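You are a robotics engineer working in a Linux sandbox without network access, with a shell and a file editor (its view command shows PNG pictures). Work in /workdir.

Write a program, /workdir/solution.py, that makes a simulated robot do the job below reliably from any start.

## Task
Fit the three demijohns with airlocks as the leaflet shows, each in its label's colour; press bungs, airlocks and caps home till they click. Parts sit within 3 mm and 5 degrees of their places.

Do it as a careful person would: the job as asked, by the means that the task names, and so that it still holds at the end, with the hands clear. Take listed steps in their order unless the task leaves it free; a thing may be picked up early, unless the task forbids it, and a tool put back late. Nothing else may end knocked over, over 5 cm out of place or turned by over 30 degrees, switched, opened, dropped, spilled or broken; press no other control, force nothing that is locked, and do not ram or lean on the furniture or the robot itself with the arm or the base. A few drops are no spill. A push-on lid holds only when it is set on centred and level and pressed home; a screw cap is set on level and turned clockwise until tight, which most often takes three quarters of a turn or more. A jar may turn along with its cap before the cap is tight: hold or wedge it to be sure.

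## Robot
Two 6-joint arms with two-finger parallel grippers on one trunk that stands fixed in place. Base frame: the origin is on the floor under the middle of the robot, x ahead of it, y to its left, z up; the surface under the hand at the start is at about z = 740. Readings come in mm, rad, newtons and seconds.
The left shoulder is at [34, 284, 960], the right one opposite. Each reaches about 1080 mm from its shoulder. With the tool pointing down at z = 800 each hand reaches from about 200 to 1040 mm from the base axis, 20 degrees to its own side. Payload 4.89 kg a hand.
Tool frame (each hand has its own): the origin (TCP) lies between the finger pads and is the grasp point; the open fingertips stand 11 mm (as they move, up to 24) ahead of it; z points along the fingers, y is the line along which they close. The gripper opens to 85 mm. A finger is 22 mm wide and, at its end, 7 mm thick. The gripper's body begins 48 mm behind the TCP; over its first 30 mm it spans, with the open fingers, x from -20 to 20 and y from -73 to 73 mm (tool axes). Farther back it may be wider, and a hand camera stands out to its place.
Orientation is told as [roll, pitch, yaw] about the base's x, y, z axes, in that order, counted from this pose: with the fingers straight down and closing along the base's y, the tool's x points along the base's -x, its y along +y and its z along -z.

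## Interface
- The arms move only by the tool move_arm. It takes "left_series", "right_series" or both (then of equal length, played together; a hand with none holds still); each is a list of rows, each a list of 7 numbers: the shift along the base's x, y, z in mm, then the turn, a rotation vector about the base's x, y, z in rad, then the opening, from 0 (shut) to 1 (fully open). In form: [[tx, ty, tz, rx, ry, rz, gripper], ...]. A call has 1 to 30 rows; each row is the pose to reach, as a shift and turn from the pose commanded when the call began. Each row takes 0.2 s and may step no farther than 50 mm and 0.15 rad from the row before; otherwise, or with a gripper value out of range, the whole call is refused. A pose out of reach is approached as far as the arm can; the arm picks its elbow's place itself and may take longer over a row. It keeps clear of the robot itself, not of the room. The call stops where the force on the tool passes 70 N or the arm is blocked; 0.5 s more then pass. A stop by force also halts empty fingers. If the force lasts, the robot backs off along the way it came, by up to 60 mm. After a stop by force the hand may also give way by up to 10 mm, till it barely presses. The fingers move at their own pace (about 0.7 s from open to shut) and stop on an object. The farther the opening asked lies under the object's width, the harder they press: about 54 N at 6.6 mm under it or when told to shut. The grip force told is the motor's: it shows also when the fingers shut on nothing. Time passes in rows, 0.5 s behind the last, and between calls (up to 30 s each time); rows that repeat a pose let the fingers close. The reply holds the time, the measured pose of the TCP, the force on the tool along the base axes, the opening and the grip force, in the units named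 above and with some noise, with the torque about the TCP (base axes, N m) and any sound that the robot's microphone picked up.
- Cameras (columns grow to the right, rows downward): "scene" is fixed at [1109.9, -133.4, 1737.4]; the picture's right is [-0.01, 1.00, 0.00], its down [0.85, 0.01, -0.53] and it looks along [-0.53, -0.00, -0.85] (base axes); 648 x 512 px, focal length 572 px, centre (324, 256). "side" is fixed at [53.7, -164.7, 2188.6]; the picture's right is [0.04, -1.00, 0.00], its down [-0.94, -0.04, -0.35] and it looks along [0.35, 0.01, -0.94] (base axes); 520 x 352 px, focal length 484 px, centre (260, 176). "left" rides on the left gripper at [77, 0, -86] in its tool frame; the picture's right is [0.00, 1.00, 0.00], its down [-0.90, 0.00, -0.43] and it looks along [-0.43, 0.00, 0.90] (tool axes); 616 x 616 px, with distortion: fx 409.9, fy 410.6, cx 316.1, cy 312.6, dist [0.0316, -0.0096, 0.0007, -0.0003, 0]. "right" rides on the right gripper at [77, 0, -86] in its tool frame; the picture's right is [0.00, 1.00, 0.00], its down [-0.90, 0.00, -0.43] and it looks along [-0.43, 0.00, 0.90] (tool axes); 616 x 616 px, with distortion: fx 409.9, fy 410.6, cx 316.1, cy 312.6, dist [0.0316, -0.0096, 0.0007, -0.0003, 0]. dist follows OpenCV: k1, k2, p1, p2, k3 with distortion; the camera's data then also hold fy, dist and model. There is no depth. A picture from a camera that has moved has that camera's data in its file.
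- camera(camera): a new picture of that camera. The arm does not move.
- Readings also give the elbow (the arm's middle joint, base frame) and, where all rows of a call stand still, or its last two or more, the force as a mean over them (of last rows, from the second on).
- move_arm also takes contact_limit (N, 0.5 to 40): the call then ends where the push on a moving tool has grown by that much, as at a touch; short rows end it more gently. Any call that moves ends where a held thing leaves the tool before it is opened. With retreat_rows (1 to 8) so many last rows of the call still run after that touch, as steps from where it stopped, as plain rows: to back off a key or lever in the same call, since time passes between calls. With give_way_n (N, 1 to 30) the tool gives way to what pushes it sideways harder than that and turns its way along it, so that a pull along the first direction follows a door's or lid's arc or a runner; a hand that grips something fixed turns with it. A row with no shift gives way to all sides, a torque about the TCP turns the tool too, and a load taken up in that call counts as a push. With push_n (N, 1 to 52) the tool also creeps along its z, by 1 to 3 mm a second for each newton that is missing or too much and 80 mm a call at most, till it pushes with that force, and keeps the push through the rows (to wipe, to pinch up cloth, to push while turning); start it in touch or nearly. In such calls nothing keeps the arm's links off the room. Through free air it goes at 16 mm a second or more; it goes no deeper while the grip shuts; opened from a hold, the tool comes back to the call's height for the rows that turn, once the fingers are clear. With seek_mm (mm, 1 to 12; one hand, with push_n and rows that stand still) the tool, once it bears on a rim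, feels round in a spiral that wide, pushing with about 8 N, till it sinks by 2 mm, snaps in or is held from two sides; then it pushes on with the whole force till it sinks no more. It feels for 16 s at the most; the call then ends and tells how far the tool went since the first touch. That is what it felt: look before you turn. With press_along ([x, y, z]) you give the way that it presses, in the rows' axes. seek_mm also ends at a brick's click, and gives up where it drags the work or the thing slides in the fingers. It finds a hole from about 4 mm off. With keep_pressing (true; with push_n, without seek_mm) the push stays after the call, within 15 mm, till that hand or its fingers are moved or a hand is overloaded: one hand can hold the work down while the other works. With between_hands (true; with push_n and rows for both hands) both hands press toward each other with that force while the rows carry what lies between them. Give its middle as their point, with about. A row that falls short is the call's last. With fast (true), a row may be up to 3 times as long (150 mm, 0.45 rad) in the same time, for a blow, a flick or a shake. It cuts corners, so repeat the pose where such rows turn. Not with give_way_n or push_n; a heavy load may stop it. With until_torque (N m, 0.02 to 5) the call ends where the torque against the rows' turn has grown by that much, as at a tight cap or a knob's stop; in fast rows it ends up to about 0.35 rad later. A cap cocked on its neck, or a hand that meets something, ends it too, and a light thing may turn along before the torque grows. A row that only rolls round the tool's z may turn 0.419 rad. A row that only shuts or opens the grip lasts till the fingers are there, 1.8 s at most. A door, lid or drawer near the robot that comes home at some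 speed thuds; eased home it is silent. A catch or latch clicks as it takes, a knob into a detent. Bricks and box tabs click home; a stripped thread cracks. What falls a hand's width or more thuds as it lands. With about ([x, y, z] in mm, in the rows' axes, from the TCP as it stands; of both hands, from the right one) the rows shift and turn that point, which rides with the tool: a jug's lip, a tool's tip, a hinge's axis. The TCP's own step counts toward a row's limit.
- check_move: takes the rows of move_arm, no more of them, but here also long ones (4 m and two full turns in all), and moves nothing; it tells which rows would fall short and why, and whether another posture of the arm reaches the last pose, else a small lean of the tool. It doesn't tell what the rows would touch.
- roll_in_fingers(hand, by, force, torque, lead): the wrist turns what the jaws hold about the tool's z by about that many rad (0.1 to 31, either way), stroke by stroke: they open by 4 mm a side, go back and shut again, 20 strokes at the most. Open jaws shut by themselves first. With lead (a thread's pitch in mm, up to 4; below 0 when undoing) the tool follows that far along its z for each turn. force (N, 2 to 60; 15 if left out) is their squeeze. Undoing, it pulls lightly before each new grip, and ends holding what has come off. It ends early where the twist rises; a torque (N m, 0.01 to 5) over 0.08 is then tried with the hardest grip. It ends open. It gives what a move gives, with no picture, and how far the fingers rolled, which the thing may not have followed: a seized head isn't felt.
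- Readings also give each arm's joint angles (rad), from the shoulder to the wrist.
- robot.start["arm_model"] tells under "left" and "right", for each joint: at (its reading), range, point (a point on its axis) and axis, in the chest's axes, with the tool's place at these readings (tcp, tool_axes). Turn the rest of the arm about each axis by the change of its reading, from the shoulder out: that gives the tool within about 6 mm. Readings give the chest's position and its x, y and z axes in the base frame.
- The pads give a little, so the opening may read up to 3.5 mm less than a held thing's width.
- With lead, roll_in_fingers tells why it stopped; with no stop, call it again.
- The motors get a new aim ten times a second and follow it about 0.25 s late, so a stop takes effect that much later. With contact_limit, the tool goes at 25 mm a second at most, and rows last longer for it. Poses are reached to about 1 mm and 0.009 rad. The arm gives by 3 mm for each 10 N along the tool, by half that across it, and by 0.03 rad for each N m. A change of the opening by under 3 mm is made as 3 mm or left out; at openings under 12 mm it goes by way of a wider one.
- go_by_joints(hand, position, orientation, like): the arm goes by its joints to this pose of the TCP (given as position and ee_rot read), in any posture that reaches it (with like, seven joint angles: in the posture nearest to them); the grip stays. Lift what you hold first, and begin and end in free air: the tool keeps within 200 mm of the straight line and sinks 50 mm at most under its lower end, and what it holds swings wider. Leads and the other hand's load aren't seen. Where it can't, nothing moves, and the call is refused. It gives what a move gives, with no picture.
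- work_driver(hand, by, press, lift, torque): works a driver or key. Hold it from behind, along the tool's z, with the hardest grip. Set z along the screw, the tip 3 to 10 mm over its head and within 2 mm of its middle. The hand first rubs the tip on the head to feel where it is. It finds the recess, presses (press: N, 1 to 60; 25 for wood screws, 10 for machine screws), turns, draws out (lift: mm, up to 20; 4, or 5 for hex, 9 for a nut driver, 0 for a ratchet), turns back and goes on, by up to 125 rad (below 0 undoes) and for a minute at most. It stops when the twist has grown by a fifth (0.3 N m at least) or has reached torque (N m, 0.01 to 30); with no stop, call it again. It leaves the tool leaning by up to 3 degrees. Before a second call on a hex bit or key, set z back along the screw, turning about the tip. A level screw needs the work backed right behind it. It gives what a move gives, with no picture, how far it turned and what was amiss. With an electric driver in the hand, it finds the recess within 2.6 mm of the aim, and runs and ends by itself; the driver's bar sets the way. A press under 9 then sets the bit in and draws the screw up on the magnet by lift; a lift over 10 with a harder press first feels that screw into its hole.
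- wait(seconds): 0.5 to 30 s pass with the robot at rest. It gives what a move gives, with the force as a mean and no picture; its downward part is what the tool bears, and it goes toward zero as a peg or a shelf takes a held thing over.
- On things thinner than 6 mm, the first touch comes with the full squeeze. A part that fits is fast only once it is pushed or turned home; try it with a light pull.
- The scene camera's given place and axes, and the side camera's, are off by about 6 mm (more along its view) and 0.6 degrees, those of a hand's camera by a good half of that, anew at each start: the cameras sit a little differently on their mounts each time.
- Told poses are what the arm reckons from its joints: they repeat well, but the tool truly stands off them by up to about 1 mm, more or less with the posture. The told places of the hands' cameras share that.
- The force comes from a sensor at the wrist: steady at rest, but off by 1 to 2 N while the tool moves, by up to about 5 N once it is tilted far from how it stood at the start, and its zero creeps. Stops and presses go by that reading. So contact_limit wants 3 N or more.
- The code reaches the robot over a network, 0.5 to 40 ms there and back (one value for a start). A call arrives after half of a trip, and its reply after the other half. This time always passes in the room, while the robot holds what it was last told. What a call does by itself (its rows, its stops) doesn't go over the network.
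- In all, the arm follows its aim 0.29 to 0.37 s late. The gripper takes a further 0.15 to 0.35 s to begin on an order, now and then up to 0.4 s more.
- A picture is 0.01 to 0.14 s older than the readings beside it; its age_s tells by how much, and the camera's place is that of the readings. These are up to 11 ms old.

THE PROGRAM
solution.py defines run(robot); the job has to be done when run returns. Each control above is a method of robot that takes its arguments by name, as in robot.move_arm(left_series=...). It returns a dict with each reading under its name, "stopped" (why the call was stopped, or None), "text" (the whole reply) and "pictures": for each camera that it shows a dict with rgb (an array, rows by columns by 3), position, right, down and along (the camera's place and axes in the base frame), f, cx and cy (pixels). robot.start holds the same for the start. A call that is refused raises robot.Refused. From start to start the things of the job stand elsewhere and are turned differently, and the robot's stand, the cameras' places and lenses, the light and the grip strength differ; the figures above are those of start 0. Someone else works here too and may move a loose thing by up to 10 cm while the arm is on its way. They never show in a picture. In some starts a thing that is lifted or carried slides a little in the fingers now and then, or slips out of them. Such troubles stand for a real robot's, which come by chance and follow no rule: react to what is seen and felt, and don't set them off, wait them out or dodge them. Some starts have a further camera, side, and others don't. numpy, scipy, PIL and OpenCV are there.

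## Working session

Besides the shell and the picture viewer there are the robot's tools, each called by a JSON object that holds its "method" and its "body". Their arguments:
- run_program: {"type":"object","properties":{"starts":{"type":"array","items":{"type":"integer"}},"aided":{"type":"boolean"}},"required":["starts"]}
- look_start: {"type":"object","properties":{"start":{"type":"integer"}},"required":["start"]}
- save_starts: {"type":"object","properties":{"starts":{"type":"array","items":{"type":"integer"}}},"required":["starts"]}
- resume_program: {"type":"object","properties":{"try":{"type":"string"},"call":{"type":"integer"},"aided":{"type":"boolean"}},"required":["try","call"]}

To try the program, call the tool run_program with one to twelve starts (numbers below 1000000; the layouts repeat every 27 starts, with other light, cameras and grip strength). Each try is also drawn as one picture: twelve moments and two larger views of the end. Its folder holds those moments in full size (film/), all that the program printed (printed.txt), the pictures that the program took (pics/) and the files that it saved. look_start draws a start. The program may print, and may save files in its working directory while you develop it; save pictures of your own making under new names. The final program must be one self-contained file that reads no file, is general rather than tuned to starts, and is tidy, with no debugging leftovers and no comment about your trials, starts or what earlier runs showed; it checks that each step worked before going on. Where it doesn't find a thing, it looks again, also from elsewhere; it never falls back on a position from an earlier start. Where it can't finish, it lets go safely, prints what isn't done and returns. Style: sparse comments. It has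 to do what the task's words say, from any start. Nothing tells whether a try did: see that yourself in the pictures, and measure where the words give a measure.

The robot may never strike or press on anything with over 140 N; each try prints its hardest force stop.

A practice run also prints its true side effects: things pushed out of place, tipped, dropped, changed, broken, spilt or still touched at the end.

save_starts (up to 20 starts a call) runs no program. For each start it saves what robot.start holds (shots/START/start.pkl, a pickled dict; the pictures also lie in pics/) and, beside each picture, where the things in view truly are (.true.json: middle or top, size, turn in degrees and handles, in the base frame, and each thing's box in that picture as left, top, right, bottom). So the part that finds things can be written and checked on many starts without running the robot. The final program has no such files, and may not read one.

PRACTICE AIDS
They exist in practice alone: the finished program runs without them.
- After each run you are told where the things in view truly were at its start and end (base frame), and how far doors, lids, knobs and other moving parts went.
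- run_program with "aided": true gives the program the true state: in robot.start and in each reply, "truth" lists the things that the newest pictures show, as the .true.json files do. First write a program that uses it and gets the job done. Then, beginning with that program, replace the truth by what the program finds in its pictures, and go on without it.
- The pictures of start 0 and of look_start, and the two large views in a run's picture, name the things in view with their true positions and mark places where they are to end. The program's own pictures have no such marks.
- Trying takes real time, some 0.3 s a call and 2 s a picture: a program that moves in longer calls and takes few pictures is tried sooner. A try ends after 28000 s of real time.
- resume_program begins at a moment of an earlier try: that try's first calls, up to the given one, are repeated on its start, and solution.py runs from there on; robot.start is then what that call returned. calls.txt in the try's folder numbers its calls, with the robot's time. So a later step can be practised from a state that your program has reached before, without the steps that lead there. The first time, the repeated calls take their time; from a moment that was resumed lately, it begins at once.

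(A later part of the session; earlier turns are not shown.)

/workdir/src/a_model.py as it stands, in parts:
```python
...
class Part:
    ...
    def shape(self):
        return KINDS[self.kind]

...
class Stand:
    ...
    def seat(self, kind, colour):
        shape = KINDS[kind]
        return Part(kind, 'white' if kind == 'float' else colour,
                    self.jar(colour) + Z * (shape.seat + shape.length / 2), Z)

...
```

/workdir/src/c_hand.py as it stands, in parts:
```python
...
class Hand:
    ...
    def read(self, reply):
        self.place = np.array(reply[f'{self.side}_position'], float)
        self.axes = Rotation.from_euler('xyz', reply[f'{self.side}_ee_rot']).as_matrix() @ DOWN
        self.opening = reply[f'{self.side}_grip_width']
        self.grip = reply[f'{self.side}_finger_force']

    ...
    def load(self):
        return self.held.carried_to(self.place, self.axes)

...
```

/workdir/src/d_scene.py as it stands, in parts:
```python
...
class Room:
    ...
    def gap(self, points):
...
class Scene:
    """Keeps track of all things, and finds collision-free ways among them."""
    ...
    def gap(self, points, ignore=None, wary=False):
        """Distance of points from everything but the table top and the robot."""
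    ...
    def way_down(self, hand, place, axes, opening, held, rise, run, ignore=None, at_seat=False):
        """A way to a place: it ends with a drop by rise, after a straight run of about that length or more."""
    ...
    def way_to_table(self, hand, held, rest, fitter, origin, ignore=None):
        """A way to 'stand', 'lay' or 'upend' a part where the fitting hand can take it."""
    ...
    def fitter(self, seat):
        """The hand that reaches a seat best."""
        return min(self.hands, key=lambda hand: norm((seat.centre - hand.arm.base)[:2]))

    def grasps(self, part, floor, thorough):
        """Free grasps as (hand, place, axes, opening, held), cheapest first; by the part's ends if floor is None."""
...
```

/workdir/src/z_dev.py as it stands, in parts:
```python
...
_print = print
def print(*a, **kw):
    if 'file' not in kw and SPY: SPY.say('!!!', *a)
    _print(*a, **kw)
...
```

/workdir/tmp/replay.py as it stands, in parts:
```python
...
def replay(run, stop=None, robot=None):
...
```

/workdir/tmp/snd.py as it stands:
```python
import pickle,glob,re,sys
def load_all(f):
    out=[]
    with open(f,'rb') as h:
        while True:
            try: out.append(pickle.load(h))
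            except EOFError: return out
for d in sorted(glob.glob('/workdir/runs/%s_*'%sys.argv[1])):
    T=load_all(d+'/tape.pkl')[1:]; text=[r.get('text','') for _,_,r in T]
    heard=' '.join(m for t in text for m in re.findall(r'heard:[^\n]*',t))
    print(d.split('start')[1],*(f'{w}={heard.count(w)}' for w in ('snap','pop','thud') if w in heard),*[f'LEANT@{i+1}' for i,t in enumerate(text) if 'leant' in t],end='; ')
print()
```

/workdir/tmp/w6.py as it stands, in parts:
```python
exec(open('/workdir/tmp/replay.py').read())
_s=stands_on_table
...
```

```bash
cd /workdir && python tmp/snd.py 030; awk '/===== float/{p=1} /===== cap/{p=0} p' runs/030_start143/log.txt | grep -v "stand right\|stand left" | cut -c1-200 | head -150
```

```text
130 snap=9; 141 snap=9; 142 snap=9; 143 snap=9 thud=5; 144 snap=9; 145 snap=9 thud=3; 146 snap=9; 147 snap=9; 148 snap=9; 149 snap=9; 150 snap=9; 151 snap=9; 
[314 p73 719s] ===== float blue real 954 in robot 628
[317 p74 727s] grasp right [ 781.2 -412.2  787.3] hover [  0.   0. 255.] z [  0.   0. -10.] x [-9.7  2.6  0. ] gap 31 held [ 0.   0.  31.8] fit 
[319 p75 738s] at grasp 0.88/156 0.99 [ 781.6 -412.6  755.5] 
[324 p76 745s] hold 0.84/149 moved [-0.1  0.2 -0.2] -0.0deg  w 21.8 22.0
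[325 p76 747s] seat right [ 820.  -259.8  995. ] hover [ 0.1 -0.  84. ] z [ -0.   0. -10.] x [-9.7  2.6  0. ] gap 35 held [ 0.4  0.2 31.5]  
[327 p77 749s] hold 0.77/149 moved [-0. -0.  0.] -0.0deg  w 21.8 21.9
[327 p77 749s] mouth right 0.76/275 [ 819.9 -140. ] 0.0
[327 p77 749s] aimed off [-0.3  0.5 34.6]
[328 p77 753s]    . stopped in row 15 (right hand): the force on the tool changed by as much as was asked; the commanded pose now lies on the row's line, as far along as the tool got
[328 p77 753s] descended 2.3  F [0.3, 0.4, 0.6] w 21.8 21.8
[332 p78 757s] ===== float yellow real 993 in robot 664
[336 p79 771s] grasp left [887.5  97.9 789.6] hover [-52.5  90.9 216.9] z [ 2.5 -4.3 -8.7] x [-4.3  7.5 -5. ] gap 27 held [14.   0.  31.3] fit 
[338 p80 782s] at grasp 0.80/144 0.98 [889.   95.  755.5] 
[342 p80 790s]    . heard: thud | stopped in row 9 (left hand): the held thing left the tool; the commanded pose is now the measured one
[342 p80 790s] !!! Trying again: the white float is not in the fingers
[348 p83 807s] grasp left [888.6  64.4 771.7] hover [ -0.1 152.1 111. ] z [-0.7 -2.6 -9.6] x [-10.   -0.5   0.8] gap 4 held [ 0.   0.  21.3] lay 
[350 p84 816s] at grasp 0.92/123 0.96 [887.2  58.7 751.2] 
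[350 p84 816s] relief white float 0.025 dist 133 
[350 p84 816s] !!! Trying again: the white float is turned otherwise than it seemed
[352 p85 828s] relief white float 0.035 dist 397 
[355 p86 842s] grasp left [888.7  64.4 771.7] hover [  0.  152.1 111. ] z [-0.7 -2.6 -9.6] x [-10.   -0.4   0.8] gap 4 held [ 0.   0.  21.3] lay 
[357 p87 851s] at grasp 0.71/144 0.96 [886.   58.6 751.2] 
[357 p87 851s] relief white float 0.071 dist 131 
[357 p87 851s] !!! Trying again: the white float is turned otherwise than it seemed
[359 p88 862s] relief white float 0.031 dist 398 
[362 p89 875s] grasp left [885.9  69.5 767.2] hover [ -3.8  59.4 257.2] z [ 0.2 -2.6 -9.7] x [-0.6  9.6 -2.6] gap 6 held [-6.   0.  18.2] lay 
[364 p90 886s] at grasp 0.59/114 0.76 [886.5  58.8 751.2] 
[370 p91 897s] lay left [479.2   4.3 768.9] hover [ 0. -0. 80.] z [  0.   0. -10.] x [7.  7.1 0. ] gap 43 held [-6.   0.  17.7]  
[372 p91 902s]    . stopped in row 4 (left hand): the force on the tool changed by as much as was asked; the commanded pose now lies on the row's line, as far along as the tool got
[381 p93 918s] grasp right [ 724.7 -456.6  787.3] hover [  0.   0. 235.] z [  0.   0. -10.] x [-8.7  5.   0. ] gap 8 held [ 0.   0.  31.8] fit 
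[383 p94 928s] at grasp 0.87/156 0.99 [ 725.5 -456.9  755.5] 
[385 p94 931s]    . stopped in row 3 (right hand): the held thing left the tool; the commanded pose is now the measured one
[385 p94 931s] !!! Trying again: the white float is not in the fingers
[390 p96 950s] grasp right [ 700.8 -471.7  765.2] hover [  0.   0. 205.] z [  0.   0. -10.] x [-3.3  9.4  0. ] gap 4 held [ 6.  0. 14.] lay 
[392 p97 959s] at grasp 0.63/111 1.0 [ 699.6 -466.3  751.2] 
[398 p98 967s] lay right [ 598.9 -530.6  765. ] hover [ 0.  0. 80.] z [  0.   0. -10.] x [1.9 9.8 0. ] gap 29 held [ 5.7  0.  13.8]  
[400 p98 973s]    . stopped in row 5 (right hand): the force on the tool changed by as much as was asked; the commanded pose now lies on the row's line, as far along as the tool got
[407 p100 985s] relief white float 0.086 dist 214 
[411 p101 996s] relief white float 0.019 dist 213 
[412 p101 998s] grasp right [481.4  -9.5 768.2] hover [ 24.7 -24.8  95.6] z [-3.5  3.5 -8.7] x [ 6.1 -6.1 -5. ] gap 32 held [-2.   0.  20.8] stand 
[414 p102 1002s] at grasp 0.76/155 0.53 [472.8  -1.  751.2] 
[414 p102 1002s] relief white float 0.010 dist 131 
[419 p103 1013s] hold 0.78/153 moved [ 1.4  0.2 -0.9] -0.0deg  w 21.8 17.8
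[420 p103 1015s] lay right [533.7 -60.5 765.9] hover [  0.   0. 160.] z [-4.3 -7.5 -5. ] x [-2.5 -4.3  8.7] gap 17 held [-0.5  0.2 19.9]  
[421 p103 1019s]    . heard: thud | stopped in row 3 (right hand): the held thing left the tool; the commanded pose is now the measured one
[421 p103 1019s] !!! Trying again: the white float is not in the fingers
[432 p108 1050s] grasp right [521.9 -76.4 787.3] hover [  0.   0. 105.] z [  0.   0. -10.] x [-2.6 -9.7  0. ] gap 60 held [ 0.   0.  31.8] fit 
[434 p109 1055s] at grasp 0.85/157 0.58 [521.9 -76.8 755.5] 
[439 p110 1063s] hold 0.79/148 moved [-0.   0.2 -1.6] 0.0deg  w 21.8 21.8
[440 p110 1064s] seat right [ 820.  -140.1  993.8] hover [-0.  -0.1 84. ] z [  0.   0. -10.] x [-2.6 -9.7 -0. ] gap 34 held [ 0.1  0.2 30.3]  
[442 p111 1067s] hold 0.77/148 moved [0. 0. 0.] -0.0deg  w 21.8 21.1
[442 p111 1067s] mouth right 0.81/277 [ 819.6 -139.5] 0.0
[443 p111 1068s] aimed off [-0.  -0.4 31. ]
[444 p111 1072s]    . stopped in row 14 (right hand): the force on the tool changed by as much as was asked; the commanded pose now lies on the row's line, as far along as the tool got
[444 p111 1072s] descended 3.4  F [0.3, 0.5, 1.0] w 21.8 21.1
[448 p112 1075s] ===== float red real 1340 in robot 946
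[452 p113 1086s] relief white float 0.097 dist 215 
[453 p113 1088s] grasp right [ 612.3 -526.2  768.2] hover [34.3 -6.4 95.7] z [-4.9  0.9 -8.7] x [ 8.5 -1.6 -5. ] gap 29 held [-2.   0.  20.8] stand 
[455 p114 1092s] at grasp 0.75/155 0.32 [ 600.4 -524.5  751.2] 
[455 p114 1092s] relief white float 0.087 dist 131 
[455 p114 1092s] !!! Trying again: the white float is turned otherwise than it seemed
[457 p115 1095s] relief white float 0.098 dist 153 
[460 p116 1108s] grasp right [ 599.6 -524.2  766. ] hover [ -0.1   0.  105. ] z [  0.  -0. -10.] x [ 9.8 -1.9  0. ] gap 28 held [ 0.   0.  14.8] lay 
[462 p117 1112s] at grasp 0.88/120 0.8 [ 599.8 -524.5  751.2] 
[462 p117 1112s] relief white float 0.070 dist 125 
[467 p118 1120s] hold 0.90/105 moved [ 0.4  0.3 -0. ] -0.0deg  w 21.5 16.7
[468 p118 1122s] lay right [ 599.6 -525.6  766.5] hover [-0. -0. 80.] z [  0.   0. -10.] x [1.9 9.8 0. ] gap 28 held [ 0.6  0.3 15.3]  
[470 p118 1127s]    . stopped in row 4 (right hand): the force on the tool changed by as much as was asked; the commanded pose now lies on the row's line, as far along as the tool got
[474 p119 1131s] relief white float 0.055 dist 195 
[477 p120 1136s] grasp right [ 599.7 -525.1  766. ] hover [ -0.   -0.1 105. ] z [  0.   0. -10.] x [1.9 9.8 0. ] gap 28 held [ 0.   0.  14.8] lay 
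[479 p121 1141s] at grasp 0.91/120 0.91 [ 599.8 -525.2  751.2] 
[479 p121 1141s] relief white float 0.054 dist 126 
[484 p122 1147s] hold 0.91/106 moved [0.6 0.3 0.2] 0.0deg  w 21.5 16.7
[485 p122 1149s] lay right [ 624.7 -500.   766.2] hover [ -0.   -0.2 150. ] z [  0.   0. -10.] x [1.4 9.9 0. ] gap 39 held [ 0.1  0.3 15. ]  
[494 p124 1166s] grasp right [ 624.8 -500.4  766. ] hover [ -0.   -0.2 155. ] z [  0.   0. -10.] x [1.3 9.9 0. ] gap 39 held [ 0.   0.  14.8] lay 
[496 p125 1173s] at grasp 0.94/120 0.91 [ 624.9 -500.4  751.2] 
[496 p125 1173s] relief white float 0.058 dist 125 
[501 p126 1178s] hold 0.91/105 moved [ 0.5  0.3 -0. ] 0.0deg  w 21.5 16.8
[502 p126 1180s] lay right [ 624.7 -500.2  766.1] hover [  0.    0.1 160. ] z [ -0.  -0. -10.] x [ 1.4  9.9 -0. ] gap 39 held [ 0.2  0.3 14.9]  
[504 p126 1189s]    . stopped in row 4 (right hand): the force on the tool changed by as much as was asked; the commanded pose now lies on the row's line, as far along as the tool got
[511 p128 1199s] grasp right [ 624.2 -500.4  766. ] hover [ -0.   -0.2 155. ] z [  0.   0. -10.] x [1.4 9.9 0. ] gap 39 held [ 0.   0.  14.8] lay 
[513 p129 1206s] at grasp 0.94/120 0.9 [ 624.5 -500.3  751.2] 
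[513 p129 1206s] relief white float 0.053 dist 126 
[518 p130 1212s] hold 0.80/105 moved [1.6 0.3 1. ] -0.0deg  w 21.5 16.9
[519 p130 1213s] lay right [ 624.5 -501.3  767.9] hover [ -0.   -0.1 150. ] z [  0.   0. -10.] x [1.4 9.9 0. ] gap 41 held [ 1.3  0.3 16.7]  
[521 p130 1222s]    . stopped in row 5 (right hand): the force on the tool changed by as much as was asked; the commanded pose now lies on the row's line, as far along as the tool got
[528 p132 1232s] grasp right [ 623.8 -501.8  766. ] hover [ -0.   -0.1 155. ] z [  0.   0. -10.] x [1.4 9.9 0. ] gap 39 held [ 0.   0.  14.8] lay 
[530 p133 1238s] at grasp 0.94/120 0.89 [ 624.  -501.7  751.2] 
[530 p133 1238s] relief white float 0.056 dist 125 
[535 p134 1244s] hold 0.88/105 moved [ 0.4  0.3 -0.1] -0.0deg  w 21.5 16.6
[536 p134 1246s] lay right [ 624.6 -500.9  766.3] hover [  0.1   0.5 160. ] z [ -0.  -0. -10.] x [ 1.4  9.9 -0. ] gap 39 held [ 1.   0.3 15.1]  
[538 p134 1254s]    . stopped in row 4 (right hand): the force on the tool changed by as much as was asked; the commanded pose now lies on the row's line, as far along as the tool got
[542 p135 1259s] nudge white float [array([ 713.7, -516.7,  858.2]), array([ 668.7, -516.7,  804.6]), array([ 668.7, -516.7,  769.6]), array([ 616.8, -486.7,  769.6])] [-0.6  0.  -0.8]
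[545 p135 1274s] !!! Trying again: the white float had to be pushed aside
[551 p138 1297s] relief white float 0.073 dist 158 
[554 p139 1305s] grasp right [ 572.3 -491.8  766. ] hover [  0.   0. 105.] z [  0.   0. -10.] x [1.3 9.9 0. ] gap 18 held [ 0.   0.  14.8] lay 
[556 p140 1310s] at grasp 0.92/120 0.92 [ 572.6 -492.3  751.2] 
[556 p140 1310s] relief white float 0.055 dist 125 
[561 p141 1316s] hold 0.95/106 moved [0.5 0.3 0.1] -0.0deg  w 21.8 18.7
[562 p141 1317s] lay right [ 624.9 -500.3  766. ] hover [ 0.2 -0.3 80. ] z [ -0.    0.1 -10. ] x [-6.   8.   0.1] gap 39 held [ 0.1  0.3 14.8]  
[564 p141 1323s]    . stopped in row 5 (right hand): the force on the tool changed by as much as was asked; the commanded pose now lies on the row's line, as far along as the tool got
[568 p142 1327s] relief white float 0.039 dist 195 
[570 p143 1330s] relief white float 0.075 dist 213 
[573 p144 1337s] grasp right [ 623.2 -501.1  766. ] hover [ -0.2   0.2 105. ] z [  0.  -0. -10.] x [-6.  8. -0.] gap 39 held [ 0.   0.  14.8] lay 
[575 p145 1341s] at grasp 0.91/120 1.0 [ 623.3 -500.9  751.3] 
[575 p145 1341s] relief white float 0.050 dist 125 
[580 p146 1347s] hold 0.95/105 moved [-0.   0.3 -0.1] -0.0deg  w 21.5 16.1
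[581 p146 1348s] lay right [ 625.  -500.5  766.2] hover [ 0.1 -0.1 80. ] z [ -0.   0. -10.] x [-6.  8.  0.] gap 39 held [ 0.3  0.3 15. ]  
[583 p146 1353s]    . stopped in row 4 (right hand): the force on the tool changed by as much as was asked; the commanded pose now lies on the row's line, as far along as the tool got
[587 p147 1357s] relief white float 0.043 dist 195 
[589 p148 1360s] relief white float 0.069 dist 214 
[592 p149 1367s] grasp right [ 624.2 -500.6  766. ] hover [  0.1  -0.2 105. ] z [ -0.   0. -10.] x [-6.1  7.9  0. ] gap 39 held [ 0.   0.  14.8] lay 
[594 p150 1372s] at grasp 0.92/120 1.0 [ 624.3 -500.8  751.2] 
[594 p150 1372s] relief white float 0.057 dist 125 
[599 p151 1377s] hold 0.95/106 moved [ 0.4  0.3 -0.4] -0.0deg  w 21.8 18.4
[600 p151 1379s] lay right [ 625.3 -500.8  766.3] hover [ 0.1 -0.1 80. ] z [ -0.   0. -10.] x [-6.  8.  0.] gap 39 held [ 0.8  0.3 15.1]  
[602 p151 1384s]    . stopped in row 4 (right hand): the force on the tool changed by as much as was asked; the commanded pose now lies on the row's line, as far along as the tool got
[606 p152 1388s] relief white float 0.042 dist 195 
[608 p153 1391s] relief white float 0.070 dist 211 
[611 p154 1398s] grasp right [ 627.5 -499.5  766. ] hover [  0.2  -0.3 105. ] z [ -0.   0. -10.] x [-6.1  8.   0.1] gap 39 held [ 0.   0.  14.8] lay 
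[613 p155 1402s] at grasp 0.91/120 1.0 [ 627.5 -499.5  751.3] 
[613 p155 1402s] relief white float 0.055 dist 125 
[618 p156 1408s] hold 0.92/105 moved [-0.   0.2 -0.3] -0.0deg  w 21.5 16.2
[619 p156 1409s] lay right [ 625.3 -500.8  765.5] hover [-0.1  0.1 80. ] z [  0.  -0. -10.] x [-6.  8. -0.] gap 38 held [ 0.9  0.2 14.3]  
[621 p156 1414s]    . stopped in row 4 (right hand): the force on the tool changed by as much as was asked; the commanded pose now lies on the row's line, as far along as the tool got
[625 p157 1418s] relief white float 0.038 dist 194 
[625 p157 1418s] nudge white float [array([ 672.8, -527.1,  833.7]), array([ 664. , -521.9,  805.5]), array([ 664. , -521.9,  770.5]), array([ 612. , -491.9,  770.5])] [-0.3  0.2 -0.9]
[628 p157 1429s] !!! Trying again: the white float had to be pushed aside
[635 p160 1453s] grasp right [ 589.5 -486.2  767.2] hover [ 36.9 -13.6  80.3] z [-6.2  2.3 -7.5] x [-7.1  2.6  6.6] gap 27 held [-1.   0.  21.8] stand 
[637 p161 1458s] at grasp 0.83/127 0.78 [ 577.5 -481.8  752. ] 
[643 p162 1468s] hold 0.85/136 moved [-0.5  0.7 -0.2] 0.0deg  w 21.8 20.9
[644 p162 1469s] lay right [ 616.  -485.8  768.7] hover [-18.5  32.1  63.6] z [ 3.7 -6.4 -6.7] x [-3.4  5.8 -7.4] gap 17 held [-1.5  0.7 21.3]  
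[646 p162 1474s]    . stopped in row 4 (right hand): the force on the tool changed by as much as was asked; the commanded pose now lies on the row's line, as far along as the tool got
[653 p164 1484s] grasp right [ 623.9 -501.3  789.5] hover [-2.8  9.8 73.7] z [ 0.7 -2.5 -9.7] x [-2.5  9.3 -2.6] gap 58 held [ 9.   0.  32.8] fit 
[655 p165 1488s] at grasp 0.86/157 1.0 [ 624.  -500.6  755.6] 
[659 p165 1495s]    . heard: thud, thud | stopped in row 14 (right hand): the held thing left the tool; the commanded pose is now the measured one
[659 p165 1495s] !!! Trying again: the white float is not in the fingers
[660 p166 1495s] relief white float 0.213 dist 412 
[665 p168 1510s] grasp right [ 700.7 -365.6  786. ] hover [ 93.1  10.7 256. ] z [-3.9 -0.4 -9.2] x [-9.2  0.4  3.9] gap 13 held [ 1.   0.  21.3] lay 
[667 p169 1522s] at grasp 0.98/60 1.0 [ 694.3 -367.2  755.5] 
[667 p169 1522s] relief white float 0.192 dist 142 
[671 p169 1528s]    . heard: thud | stopped in row 9 (right hand): the held thing left the tool; the commanded pose is now the measured one
[671 p169 1528s] !!! Trying again: the white float is not in the fingers
[676 p171 1542s] grasp right [ 744.9 -397.9  769.6] hover [-24.4 160.  263.5] z [ 0.9 -5.7 -8.2] x [-0.3 -8.2  5.7] gap 14 held [ 1.   0.  23.3] stand 
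[678 p172 1555s] at grasp 0.73/112 0.73 [ 747.  -412.9  751.2] 
[683 p173 1565s] hold 0.72/112 moved [-0.1  0.1 -0. ] 0.0deg  w 22.6 23.0
[684 p173 1567s] lay right [ 613.  -212.9  770.5] hover [ 84.9 -84.9 260.6] z [-5.8  5.8 -5.7] x [ 4.1 -4.1 -8.2] gap 4 held [ 1.8  0.1 23.6]  
[686 p173 1580s]    . stopped in row 4 (right hand): the force on the tool changed by as much as was asked; the commanded pose now lies on the row's line, as far along as the tool got
[695 p176 1598s] grasp right [ 598.9 -199.3  789.5] hover [ 43.  -41.7 257.1] z [-1.9  1.8 -9.7] x [ 6.8 -6.8 -2.6] gap 58 held [ 9.   0.  32.8] fit 
[697 p177 1609s] at grasp 0.88/157 0.68 [ 599.2 -200.5  755.5] 
```

```bash
cd /workdir && cat > tmp/w8.py <<'E'
exec(open('/workdir/tmp/lib.py').read())
def note(*a): pass
d='/workdir/runs/027_start130'
F=sorted(f for f in glob.glob(d+'/pics/*.png') if '000_' not in f)
C=[l.split() for l in open(d+'/calls.txt')]
cams=[i for i,c in enumerate(C) if c[3]=='camera']
for k,(f,i) in enumerate(zip(F,cams)):
    j=json.load(open(f[:-3]+'json')); nxt=cams[k+1] if k+1<len(cams) else len(C)
    if j['position'][2]<1130 and abs(j['position'][0]-670)<170 and j['position'][2]>950 and nxt-i>4:
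        print(os.path.basename(f),C[i][:2],j['position'],np.diff([float(c[1]) for c in C[i:nxt]]).round(1))
E
python tmp/w8.py
```

```text
072_left.png ['56', '175.2'] [672.9, -310.2, 1044.3] [ 1.6 19.2  1.7  1.6  1.3  1.4]
098_right.png ['78', '236.0'] [602.3, -100.8, 1028.8] [3.5 1.3 1.2 1.4]
118_right.png ['96', '273.8'] [602.2, 19.3, 1029.0] [3.5 1.3 1.2 1.3]
138_right.png ['114', '305.5'] [601.4, -219.8, 1052.6] [2.5 1.7 1.6 1.7 1.  1.5 2.4]
147_right.png ['122', '317.9'] [601.6, -220.4, 1114.5] [2.8 2.7 2.4 1.7 1.6 1.2 1.3 1.4 4.8]
170_right.png ['143', '357.1'] [601.5, -99.7, 1051.3] [1.8 1.  2.3 1.6 1.7 1.6 1.1 1.4 2.5]
181_right.png ['153', '372.1'] [602.6, -99.6, 1114.4] [1.6 2.7 2.7 1.6 1.6 1.3 1.4 4.3]
203_right.png ['173', '408.0'] [600.7, 19.5, 1050.1] [1.1 2.4 1.6 1.7 1.8 1.1 1.4 2.3]
212_right.png ['182', '421.4'] [603.6, 19.0, 1114.4] [1.5 2.6 2.5 1.6 1.7 1.2 1.5 8.3]
307_right.png ['269', '641.4'] [603.4, -298.8, 1116.6] [3.9 1.2 1.3 1.4]
327_right.png ['288', '677.9'] [650.4, -212.3, 1115.7] [3.9 1.5 1.2 1.5]
346_right.png ['306', '712.2'] [651.6, -94.4, 1114.0] [3.6 1.2 1.3 1.4]
365_right.png ['324', '749.7'] [631.7, -296.8, 1123.9] [3.2 1.7 1.6 1.7 1.2 1.5 3.9]
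385_right.png ['343', '784.7'] [632.6, -177.8, 1123.9] [ 3.2 17.6  1.6  1.7  1.6  1.7  1.3  1.4  4.8  6.8  1.5]
409_left.png ['366', '847.4'] [606.6, -57.8, 1103.4] [1.3 1.1 2.7 1.7 1.6 1.7 1.3 1.4 5.5 4.9]
```

```bash
cd /workdir && cat > solution.py <<'E'
def run(robot):
    print(robot.start['text'][:1500])
E
cat > tmp/w9.py <<'E'
exec(open('/workdir/tmp/replay.py').read())
job=replay('30:143',stop=509)
sc=job.scene
for h in job.hands: h.first_picture=None
pickle.dump((sc.room,sc.loose,sc.stand,sc.strays,[(h.place,h.axes,h.parked,h.arm) for h in job.hands]),open('/workdir/tmp/w9.pkl','wb'))
_print([(str(p),p.centre,p.axis,p.propped) for p in sc.loose], len(sc.shunned))
E
OMP_NUM_THREADS=1 nohup python tmp/w9.py > tmp/o1.txt 2>&1 &
```

```text
(no output)
```

{"method": "resume_program", "body": {"try": "027_start130", "call": 58}}

```text
start 130: the program ran to its end; ended at 196 s after 0 calls; force stops 0; side effects: al base is still touched; al collar2 is still touched; picture: runs/031_start130/film.png
truly, at the start (base frame, mm): red neck collar middle [788.0, -67.0, 746.0], turned 166.0 degrees; bell float middle [486.0, -2.0, 755.0], turned -87.0 degrees; yellow neck collar middle [396.0, 2.0, 746.0], turned -108.0 degrees; bell float middle [475.0, 48.0, 755.0], turned 38.0 degrees; blue neck collar middle [765.0, 198.0, 746.0], turned 155.0 degrees; bell float middle [512.0, -69.0, 755.0], turned 69.0 degrees; red bung middle [457.0, 222.0, 754.0], turned 108.0 degrees; red airlock middle [581.0, -387.0, 759.0], turned 95.0 degrees; red dust cap middle [394.0, -296.0, 750.0], turned -108.0 degrees; yellow bung middle [553.0, 236.0, 754.0], turned -3.0 degrees; yellow airlock middle [838.0, -452.0, 759.0], turned -161.0 degrees;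 yellow dust cap middle [604.0, -605.0, 750.0], turned -125.0 degrees; blue bung middle [417.0, -125.0, 754.0], turned 164.0 degrees; blue airlock middle [617.0, -517.0, 759.0], turned 65.0 degrees; blue dust cap middle [786.0, -270.0, 750.0], turned 59.0 degrees; demijohn stand middle [670.0, -140.0, 827.0], turned -90.0 degrees
truly, at the end (base frame, mm): red neck collar middle [788.0, -67.0, 746.0], turned 166.0 degrees; bell float middle [486.0, -2.0, 755.0], turned -87.0 degrees; yellow neck collar middle [396.0, 2.0, 746.0], turned -108.0 degrees; bell float middle [475.0, 48.0, 755.0], turned 38.0 degrees; blue neck collar middle [667.0, -260.0, 898.0], turned 75.0 degrees; bell float middle [512.0, -69.0, 755.0], turned 69.0 degrees; red bung middle [457.0, 222.0, 754.0], turned 108.0 degrees; red airlock middle [581.0, -387.0, 759.0], turned 95.0 degrees; red dust cap middle [394.0, -296.0, 750.0], turned -108.0 degrees; yellow bung middle [553.0, 236.0, 754.0], turned -3.0 degrees; yellow airlock middle [838.0, -452.0, 759.0], turned -161.0 degrees; yellow dust cap middle [604.0, -605.0, 750.0], turned -125.0 degrees; blue bung middle [417.0, -125.0, 754.0], turned 164.0 degrees; blue airlock middle [617.0, -517.0, 759.0], turned 65.0 degrees; blue dust cap middle [786.0, -270.0, 750.0], turned 59.0 degrees; demijohn stand middle [669.0, -140.0, 827.0], turned -90.0 degrees
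clock: 196.0
left_position: [667.1, -260.6, 914.2]
left_ee_rot: [-0.014, 0.274, 1.561]
left_ft_force: [0.6, -1.9, 9.5]
left_mean force: [0.4, -0.11, 7.49]
left_torque: [0.01, -0.09, -0.07]
left_grip_width: 52.4
left_finger_force: 20.8
left_joint angles: [0.639, 1.031, 0.0, 0.663, 1.868, 1.358, 2.218]
left_elbow: [349.0, 197.1, 1178.0]
right_position: [402.0, -585.3, 1160.6]
right_ee_rot: [-0.003, 0.0, -0.448]
right_ft_force: [-0.5, -0.4, 0.0]
right_mean force: [-0.23, -0.36, 0.04]
right_torque: [0.04, -0.08, 0.01]
right_grip_width: 85.2
right_finger_force: 0.0
right_joint angles: [-0.808, -0.321, 0.0, 1.792, 1.471, 1.574, -0.36]
right_elbow: [-28.0, -318.1, 1363.2]
left joints allow a turn about the tool's z of: [5.236, -0.698]
the left tool went since the first touch: [-4.6, -1.3, -2.1]
chest position: [-0.2, -0.1, 960.0]
chest axes: [[1.0, 0.0, 0.0002], [0.0, 1.0, 0.0], [-0.0002, 0.0, 1.0]]
```

{"method": "resume_program", "body": {"try": "027_start130", "call": 345}}

```text
start 130: the program ran to its end; ended at 805 s after 0 calls; force stops 1, the hardest at 70 N; side effects: al cap1 is still touched; picture: runs/032_start130/film.png
truly, at the start (base frame, mm): red neck collar middle [788.0, -67.0, 746.0], turned 166.0 degrees; bell float middle [486.0, -2.0, 755.0], turned -87.0 degrees; yellow neck collar middle [396.0, 2.0, 746.0], turned -108.0 degrees; bell float middle [475.0, 48.0, 755.0], turned 38.0 degrees; blue neck collar middle [765.0, 198.0, 746.0], turned 155.0 degrees; bell float middle [512.0, -69.0, 755.0], turned 69.0 degrees; red bung middle [457.0, 222.0, 754.0], turned 108.0 degrees; red airlock middle [581.0, -387.0, 759.0], turned 95.0 degrees; red dust cap middle [394.0, -296.0, 750.0], turned -108.0 degrees; yellow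 bung middle [553.0, 236.0, 754.0], turned -3.0 degrees; yellow airlock middle [838.0, -452.0, 759.0], turned -161.0 degrees; yellow dust cap middle [604.0, -605.0, 750.0], turned -125.0 degrees; blue bung middle [417.0, -125.0, 754.0], turned 164.0 degrees; blue airlock middle [617.0, -517.0, 759.0], turned 65.0 degrees; blue dust cap middle [786.0, -270.0, 750.0], turned 59.0 degrees; demijohn stand middle [670.0, -140.0, 827.0], turned -90.0 degrees
truly, at the end (base frame, mm): red neck collar middle [669.0, -20.0, 898.0], turned -74.0 degrees; bell float middle [669.0, -139.0, 964.0], turned -80.0 degrees; yellow neck collar middle [668.0, -140.0, 898.0], turned -108.0 degrees; bell float middle [670.0, -21.0, 964.0], turned 38.0 degrees; blue neck collar middle [667.0, -260.0, 898.0], turned 75.0 degrees; bell float middle [669.0, -260.0, 964.0], turned -6.0 degrees; red bung middle [669.0, -20.0, 915.0], turned 107.0 degrees; red airlock middle [669.0, -21.0, 943.0], turned -165.0 degrees; red dust cap middle [394.0, -296.0, 750.0], turned -108.0 degrees; yellow bung middle [669.0, -140.0, 914.0], turned 2.0 degrees; yellow airlock middle [668.0, -140.0, 942.0], turned -157.0 degrees; yellow dust cap middle [668.0, -140.0, 977.0], turned -125.0 degrees; blue bung middle [668.0, -260.0, 914.0], turned 165.0 degrees; blue airlock middle [668.0, -260.0, 942.0], turned 179.0 degrees; blue dust cap middle [668.0, -260.0, 976.0], turned 59.0 degrees; demijohn stand middle [669.0, -140.0, 827.0], turned -90.0 degrees
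clock: 805.5
left_position: [401.8, 585.1, 1160.4]
left_ee_rot: [-0.002, -0.005, 0.451]
left_ft_force: [-0.4, 0.5, 0.1]
left_mean force: [-0.21, 0.53, 0.1]
left_torque: [-0.05, -0.08, 0.0]
left_grip_width: 64.4
left_finger_force: 0.1
left_joint angles: [-0.812, -0.326, 0.0, 1.796, 1.475, 1.567, -0.363]
left_elbow: [-28.0, 317.1, 1363.0]
right_position: [667.5, -140.7, 994.5]
right_ee_rot: [-0.003, 0.262, 0.772]
right_ft_force: [0.6, 0.9, 8.5]
right_mean force: [-1.1, 0.41, 7.82]
right_torque: [0.14, -0.17, 0.01]
right_grip_width: 44.8
right_finger_force: 51.5
right_joint angles: [0.276, 0.576, 0.0, 1.162, 1.508, 1.696, -0.482]
right_elbow: [281.0, -350.1, 1316.2]
right joints allow a turn about the tool's z of: [3.491, -2.443]
the right tool went since the first touch: [-0.9, 0.2, 0.2]
chest position: [-0.1, 0.0, 960.0]
chest axes: [[1.0, 0.0, 0.0002], [0.0, 1.0, -0.0001], [-0.0002, 0.0001, 1.0]]
stops so far: 1, the hardest at 70 N
```

```bash
cd /workdir && cat tmp/o1.txt; sed -n 340,356p runs/027_start130/calls.txt
```

```text
Trying again: the yellow bung is not between the fingers
Trying again: the white float is not in the fingers
Trying again: the white float is turned otherwise than it seemed
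Trying again: the white float is turned otherwise than it seemed
Trying again: the white float is not in the fingers
Trying again: the white float is not in the fingers
Trying again: the white float is turned otherwise than it seemed
end
[('blue cap', array([ 656.4 , -368.21,  750.5 ]), array([0., 0., 1.]), False), ('red cap', array([ 963.26, -182.87,  750.5 ]), array([0., 0., 1.]), False), ('yellow cap', array([ 723.3, -562.7,  750.5]), array([0., 0., 1.]), False), ('white float', array([ 624.25, -500.14,  751.23]), array([-0.14, -0.99, -0.  ]), False)] 1
340 780.5 s camera
341 782.1 s move_arm
342 784.7 s move_arm
343 784.7 s camera
344 787.9 s move_arm
345 805.5 s move_arm
346 807.1 s move_arm
347 808.8 s move_arm
348 810.4 s move_arm
349 812.1 s move_arm
350 813.4 s move_arm
351 814.8 s move_arm
352 819.6 s move_arm
353 826.4 s move_arm
354 827.9 s move_arm
355 827.9 s camera
356 829.4 s move_arm
```

```bash
cd /workdir && sed -i 's/    if j\[.position.\]\[2\]<1130.*/    if nxt-i>6:/' tmp/w8.py && python tmp/w8.py | sed -n 1,60p | cut -c1-150; cat > tmp/w10.py <<'E'
exec(open('/workdir/tmp/lib.py').read())
def note(*a): pass
class H: pass
room,loose,stand,strays,hs=pickle.load(open('/workdir/tmp/w9.pkl','rb'))
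hands=[]
for (p,a,pk,arm),side in zip(hs,('right','left')):
    h=Hand.__new__(Hand); h.place,h.axes,h.parked,h.arm,h.side=p,a,pk,arm,side; hands.append(h)
sc=Scene(hands); sc.room,sc.loose,sc.stand,sc.strays=room,loose,stand,strays
part=loose[-1]; seat=stand.seat('float','red'); shape=part.shape
E
cat > tmp/w11.py <<'E'
exec(open('/workdir/tmp/w10.py').read())
floor=lambda axis: (-axis, shape.length / 2 - 1.5)
print(sc.gap(part.centre[None],part), sc.fitter(seat).side, room.right)
for th in (False,True):
    G=sc.grasps(part,floor,th); print(len(G))
    seen=set()
    for h,place,axes,op,held in G:
        key=(h.side,*np.round(held.axis,2))
        if key in seen: continue
        seen.add(key)
        print(h.side,axes[:,2],held.axis,bool(sc.way_to_table(h,held,'stand',sc.fitter(seat),part.centre,part)),bool(sc.way_down(h,place,axes,op,held,35,70,part)))
E
OMP_NUM_THREADS=1 python tmp/w11.py
```

```text
072_left.png ['56', '175.2'] [672.9, -310.2, 1044.3] [ 1.6 19.2  1.7  1.6  1.3  1.4]
138_right.png ['114', '305.5'] [601.4, -219.8, 1052.6] [2.5 1.7 1.6 1.7 1.  1.5 2.4]
147_right.png ['122', '317.9'] [601.6, -220.4, 1114.5] [2.8 2.7 2.4 1.7 1.6 1.2 1.3 1.4 4.8]
170_right.png ['143', '357.1'] [601.5, -99.7, 1051.3] [1.8 1.  2.3 1.6 1.7 1.6 1.1 1.4 2.5]
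181_right.png ['153', '372.1'] [602.6, -99.6, 1114.4] [1.6 2.7 2.7 1.6 1.6 1.3 1.4 4.3]
203_right.png ['173', '408.0'] [600.7, 19.5, 1050.1] [1.1 2.4 1.6 1.7 1.8 1.1 1.4 2.3]
212_right.png ['182', '421.4'] [603.6, 19.0, 1114.4] [1.5 2.6 2.5 1.6 1.7 1.2 1.5 8.3]
235_right.png ['203', '463.8'] [559.3, -259.5, 929.3] [ 1.3  1.6 10.5  1.6  1.7  2.1  1.2  1.5  5.9]
258_right.png ['224', '520.4'] [560.2, -168.2, 931.5] [ 1.3  1.6 13.8  1.7  1.6  1.7  1.7  1.2  1.9  4.6  1.1]
285_right.png ['249', '588.4'] [561.4, -49.3, 932.7] [2.1 9.9 1.6 1.6 1.7 1.3 2.4 6.4]
365_right.png ['324', '749.7'] [631.7, -296.8, 1123.9] [3.2 1.7 1.6 1.7 1.2 1.5 3.9]
385_right.png ['343', '784.7'] [632.6, -177.8, 1123.9] [ 3.2 17.6  1.6  1.7  1.6  1.7  1.3  1.4  4.8  6.8  1.5]
409_left.png ['366', '847.4'] [606.6, -57.8, 1103.4] [1.3 1.1 2.7 1.7 1.6 1.7 1.3 1.4 5.5 4.9]
[217.5] right -770.0
20
right [ 0.  0. -1.] [-1.  0. -0.] False True
right [ 0.  0. -1.] [1. 0. 0.] False True
right [-0.03 -0.25 -0.97] [-0.97  0.    0.26] False True
right [ 0.04  0.26 -0.97] [-0.97  0.   -0.26] False True
right [-0.03 -0.25 -0.97] [0.97 0.   0.26] False True
right [ 0.04  0.26 -0.97] [ 0.97  0.   -0.26] False True
right [-0.07 -0.49 -0.87] [-0.87  0.    0.5 ] False True
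right [-0.07 -0.49 -0.87] [0.87 0.   0.5 ] False True
right [-0.1  -0.7  -0.71] [0.71 0.   0.71] False True
144
right [ 0.  0. -1.] [-1.  0. -0.] False True
right [-0.01 -0.08 -1.  ] [-1.    0.    0.09] False True
right [ 0.01  0.09 -1.  ] [-1.    0.   -0.09] False True
right [ 0.  0. -1.] [1. 0. 0.] False True
right [-0.02 -0.17 -0.99] [-0.98  0.    0.17] False True
right [ 0.02  0.17 -0.98] [-0.98  0.   -0.17] False True
right [-0.01 -0.08 -1.  ] [1.   0.   0.09] False True
right [ 0.01  0.09 -1.  ] [ 1.    0.   -0.09] False True
right [-0.03 -0.25 -0.97] [-0.97  0.    0.26] False True
right [ 0.04  0.26 -0.97] [-0.97  0.   -0.26] False True
right [-0.02 -0.17 -0.99] [0.98 0.   0.17] False True
right [ 0.02  0.17 -0.98] [ 0.98  0.   -0.17] False True
right [-0.05 -0.34 -0.94] [-0.94  0.    0.34] False True
right [ 0.05  0.34 -0.94] [-0.94  0.   -0.34] False False
right [-0.03 -0.25 -0.97] [0.97 0.   0.26] False True
right [ 0.04  0.26 -0.97] [ 0.97  0.   -0.26] False True
right [-0.06 -0.42 -0.91] [-0.91  0.    0.42] False True
right [-0.05 -0.34 -0.94] [0.94 0.   0.34] False True
right [-0.07 -0.49 -0.87] [-0.87  0.    0.5 ] False True
right [ 0.05  0.34 -0.94] [ 0.94  0.   -0.34] False False
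right [-0.06 -0.42 -0.91] [0.91 0.   0.42] False True
right [-0.08 -0.57 -0.82] [-0.82  0.    0.57] False True
right [-0.07 -0.49 -0.87] [0.87 0.   0.5 ] False True
right [-0.08 -0.57 -0.82] [0.82 0.   0.57] False True
right [-0.09 -0.64 -0.77] [0.77 0.   0.64] False True
right [-0.1  -0.7  -0.71] [0.71 0.   0.71] False True
right [-0.09 -0.64 -0.77] [-0.77  0.    0.64] False True
right [-0.1  -0.76 -0.64] [0.64 0.   0.77] False True
right [ 0.14  0.41 -0.9 ] [-0.91  0.   -0.42] False False
right [ 0.14  0.41 -0.9 ] [ 0.91  0.   -0.42] False False
right [ 0.03 -0.72 -0.7 ] [-0.71  0.    0.71] False True
```

{"method": "resume_program", "body": {"try": "027_start130", "call": 209}}

```text
start 130: the program ran to its end; ended at 483 s after 0 calls; force stops 1, the hardest at 70 N; side effects: none; picture: runs/033_start130/film.png
truly, at the start (base frame, mm): red neck collar middle [788.0, -67.0, 746.0], turned 166.0 degrees; bell float middle [486.0, -2.0, 755.0], turned -87.0 degrees; yellow neck collar middle [396.0, 2.0, 746.0], turned -108.0 degrees; bell float middle [475.0, 48.0, 755.0], turned 38.0 degrees; blue neck collar middle [765.0, 198.0, 746.0], turned 155.0 degrees; bell float middle [512.0, -69.0, 755.0], turned 69.0 degrees; red bung middle [457.0, 222.0, 754.0], turned 108.0 degrees; red airlock middle [581.0, -387.0, 759.0], turned 95.0 degrees; red dust cap middle [394.0, -296.0, 750.0], turned -108.0 degrees; yellow bung middle [553.0, 236.0, 754.0], turned -3.0 degrees; yellow airlock middle [838.0, -452.0, 759.0], turned -161.0 degrees; yellow dust cap middle [604.0, -605.0, 750.0], turned -125.0 degrees; blue bung middle [417.0, -125.0, 754.0], turned 164.0 degrees; blue airlock middle [617.0, -517.0, 759.0], turned 65.0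 degrees; blue dust cap middle [786.0, -270.0, 750.0], turned 59.0 degrees; demijohn stand middle [670.0, -140.0, 827.0], turned -90.0 degrees
truly, at the end (base frame, mm): red neck collar middle [669.0, -20.0, 898.0], turned -74.0 degrees; bell float middle [486.0, -2.0, 755.0], turned -87.0 degrees; yellow neck collar middle [668.0, -140.0, 898.0], turned -108.0 degrees; bell float middle [475.0, 48.0, 755.0], turned 38.0 degrees; blue neck collar middle [667.0, -260.0, 898.0], turned 75.0 degrees; bell float middle [512.0, -69.0, 755.0], turned 69.0 degrees; red bung middle [669.0, -20.0, 915.0], turned 107.0 degrees; red airlock middle [581.0, -387.0, 759.0], turned 95.0 degrees; red dust cap middle [394.0, -296.0, 750.0], turned -108.0 degrees; yellow bung middle [669.0, -140.0, 915.0], turned -4.0 degrees; yellow airlock middle [838.0, -452.0, 759.0], turned -161.0 degrees; yellow dust cap middle [604.0, -605.0, 750.0], turned -125.0 degrees; blue bung middle [668.0, -260.0, 914.0], turned 165.0 degrees; blue airlock middle [667.0, -260.0, 942.0], turned 179.0 degrees; blue dust cap middle [786.0, -270.0, 750.0], turned 59.0 degrees; demijohn stand middle [669.0, -140.0, 827.0], turned -90.0 degrees
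clock: 482.6
left_position: [402.0, 584.9, 1160.4]
left_ee_rot: [-0.002, -0.005, 0.451]
left_ft_force: [0.4, 0.3, 0.3]
left_mean force: [0.27, 0.24, 0.32]
left_torque: [-0.04, 0.03, 0.01]
left_grip_width: 64.4
left_finger_force: 0.1
left_joint angles: [-0.812, -0.326, 0.0, 1.796, 1.475, 1.567, -0.361]
left_elbow: [-28.0, 317.1, 1363.0]
right_position: [657.5, -260.4, 955.2]
right_ee_rot: [0.035, -1.333, -0.03]
right_ft_force: [0.5, 1.2, -1.6]
right_mean force: [0.9, 0.88, -1.33]
right_torque: [-0.06, -0.2, -0.16]
right_grip_width: 48.4
right_finger_force: 0.0
right_joint angles: [0.066, 0.656, 0.0, 2.255, 4.245, 1.63, 0.023]
right_elbow: [318.0, -396.1, 1297.2]
right joints allow a turn about the tool's z of: [2.967, -2.967]
chest position: [-0.0, -0.1, 960.0]
chest axes: [[1.0, 0.0, 0.0], [0.0, 1.0, 0.0], [0.0, 0.0, 1.0]]
stops so far: 1, the hardest at 70 N
```

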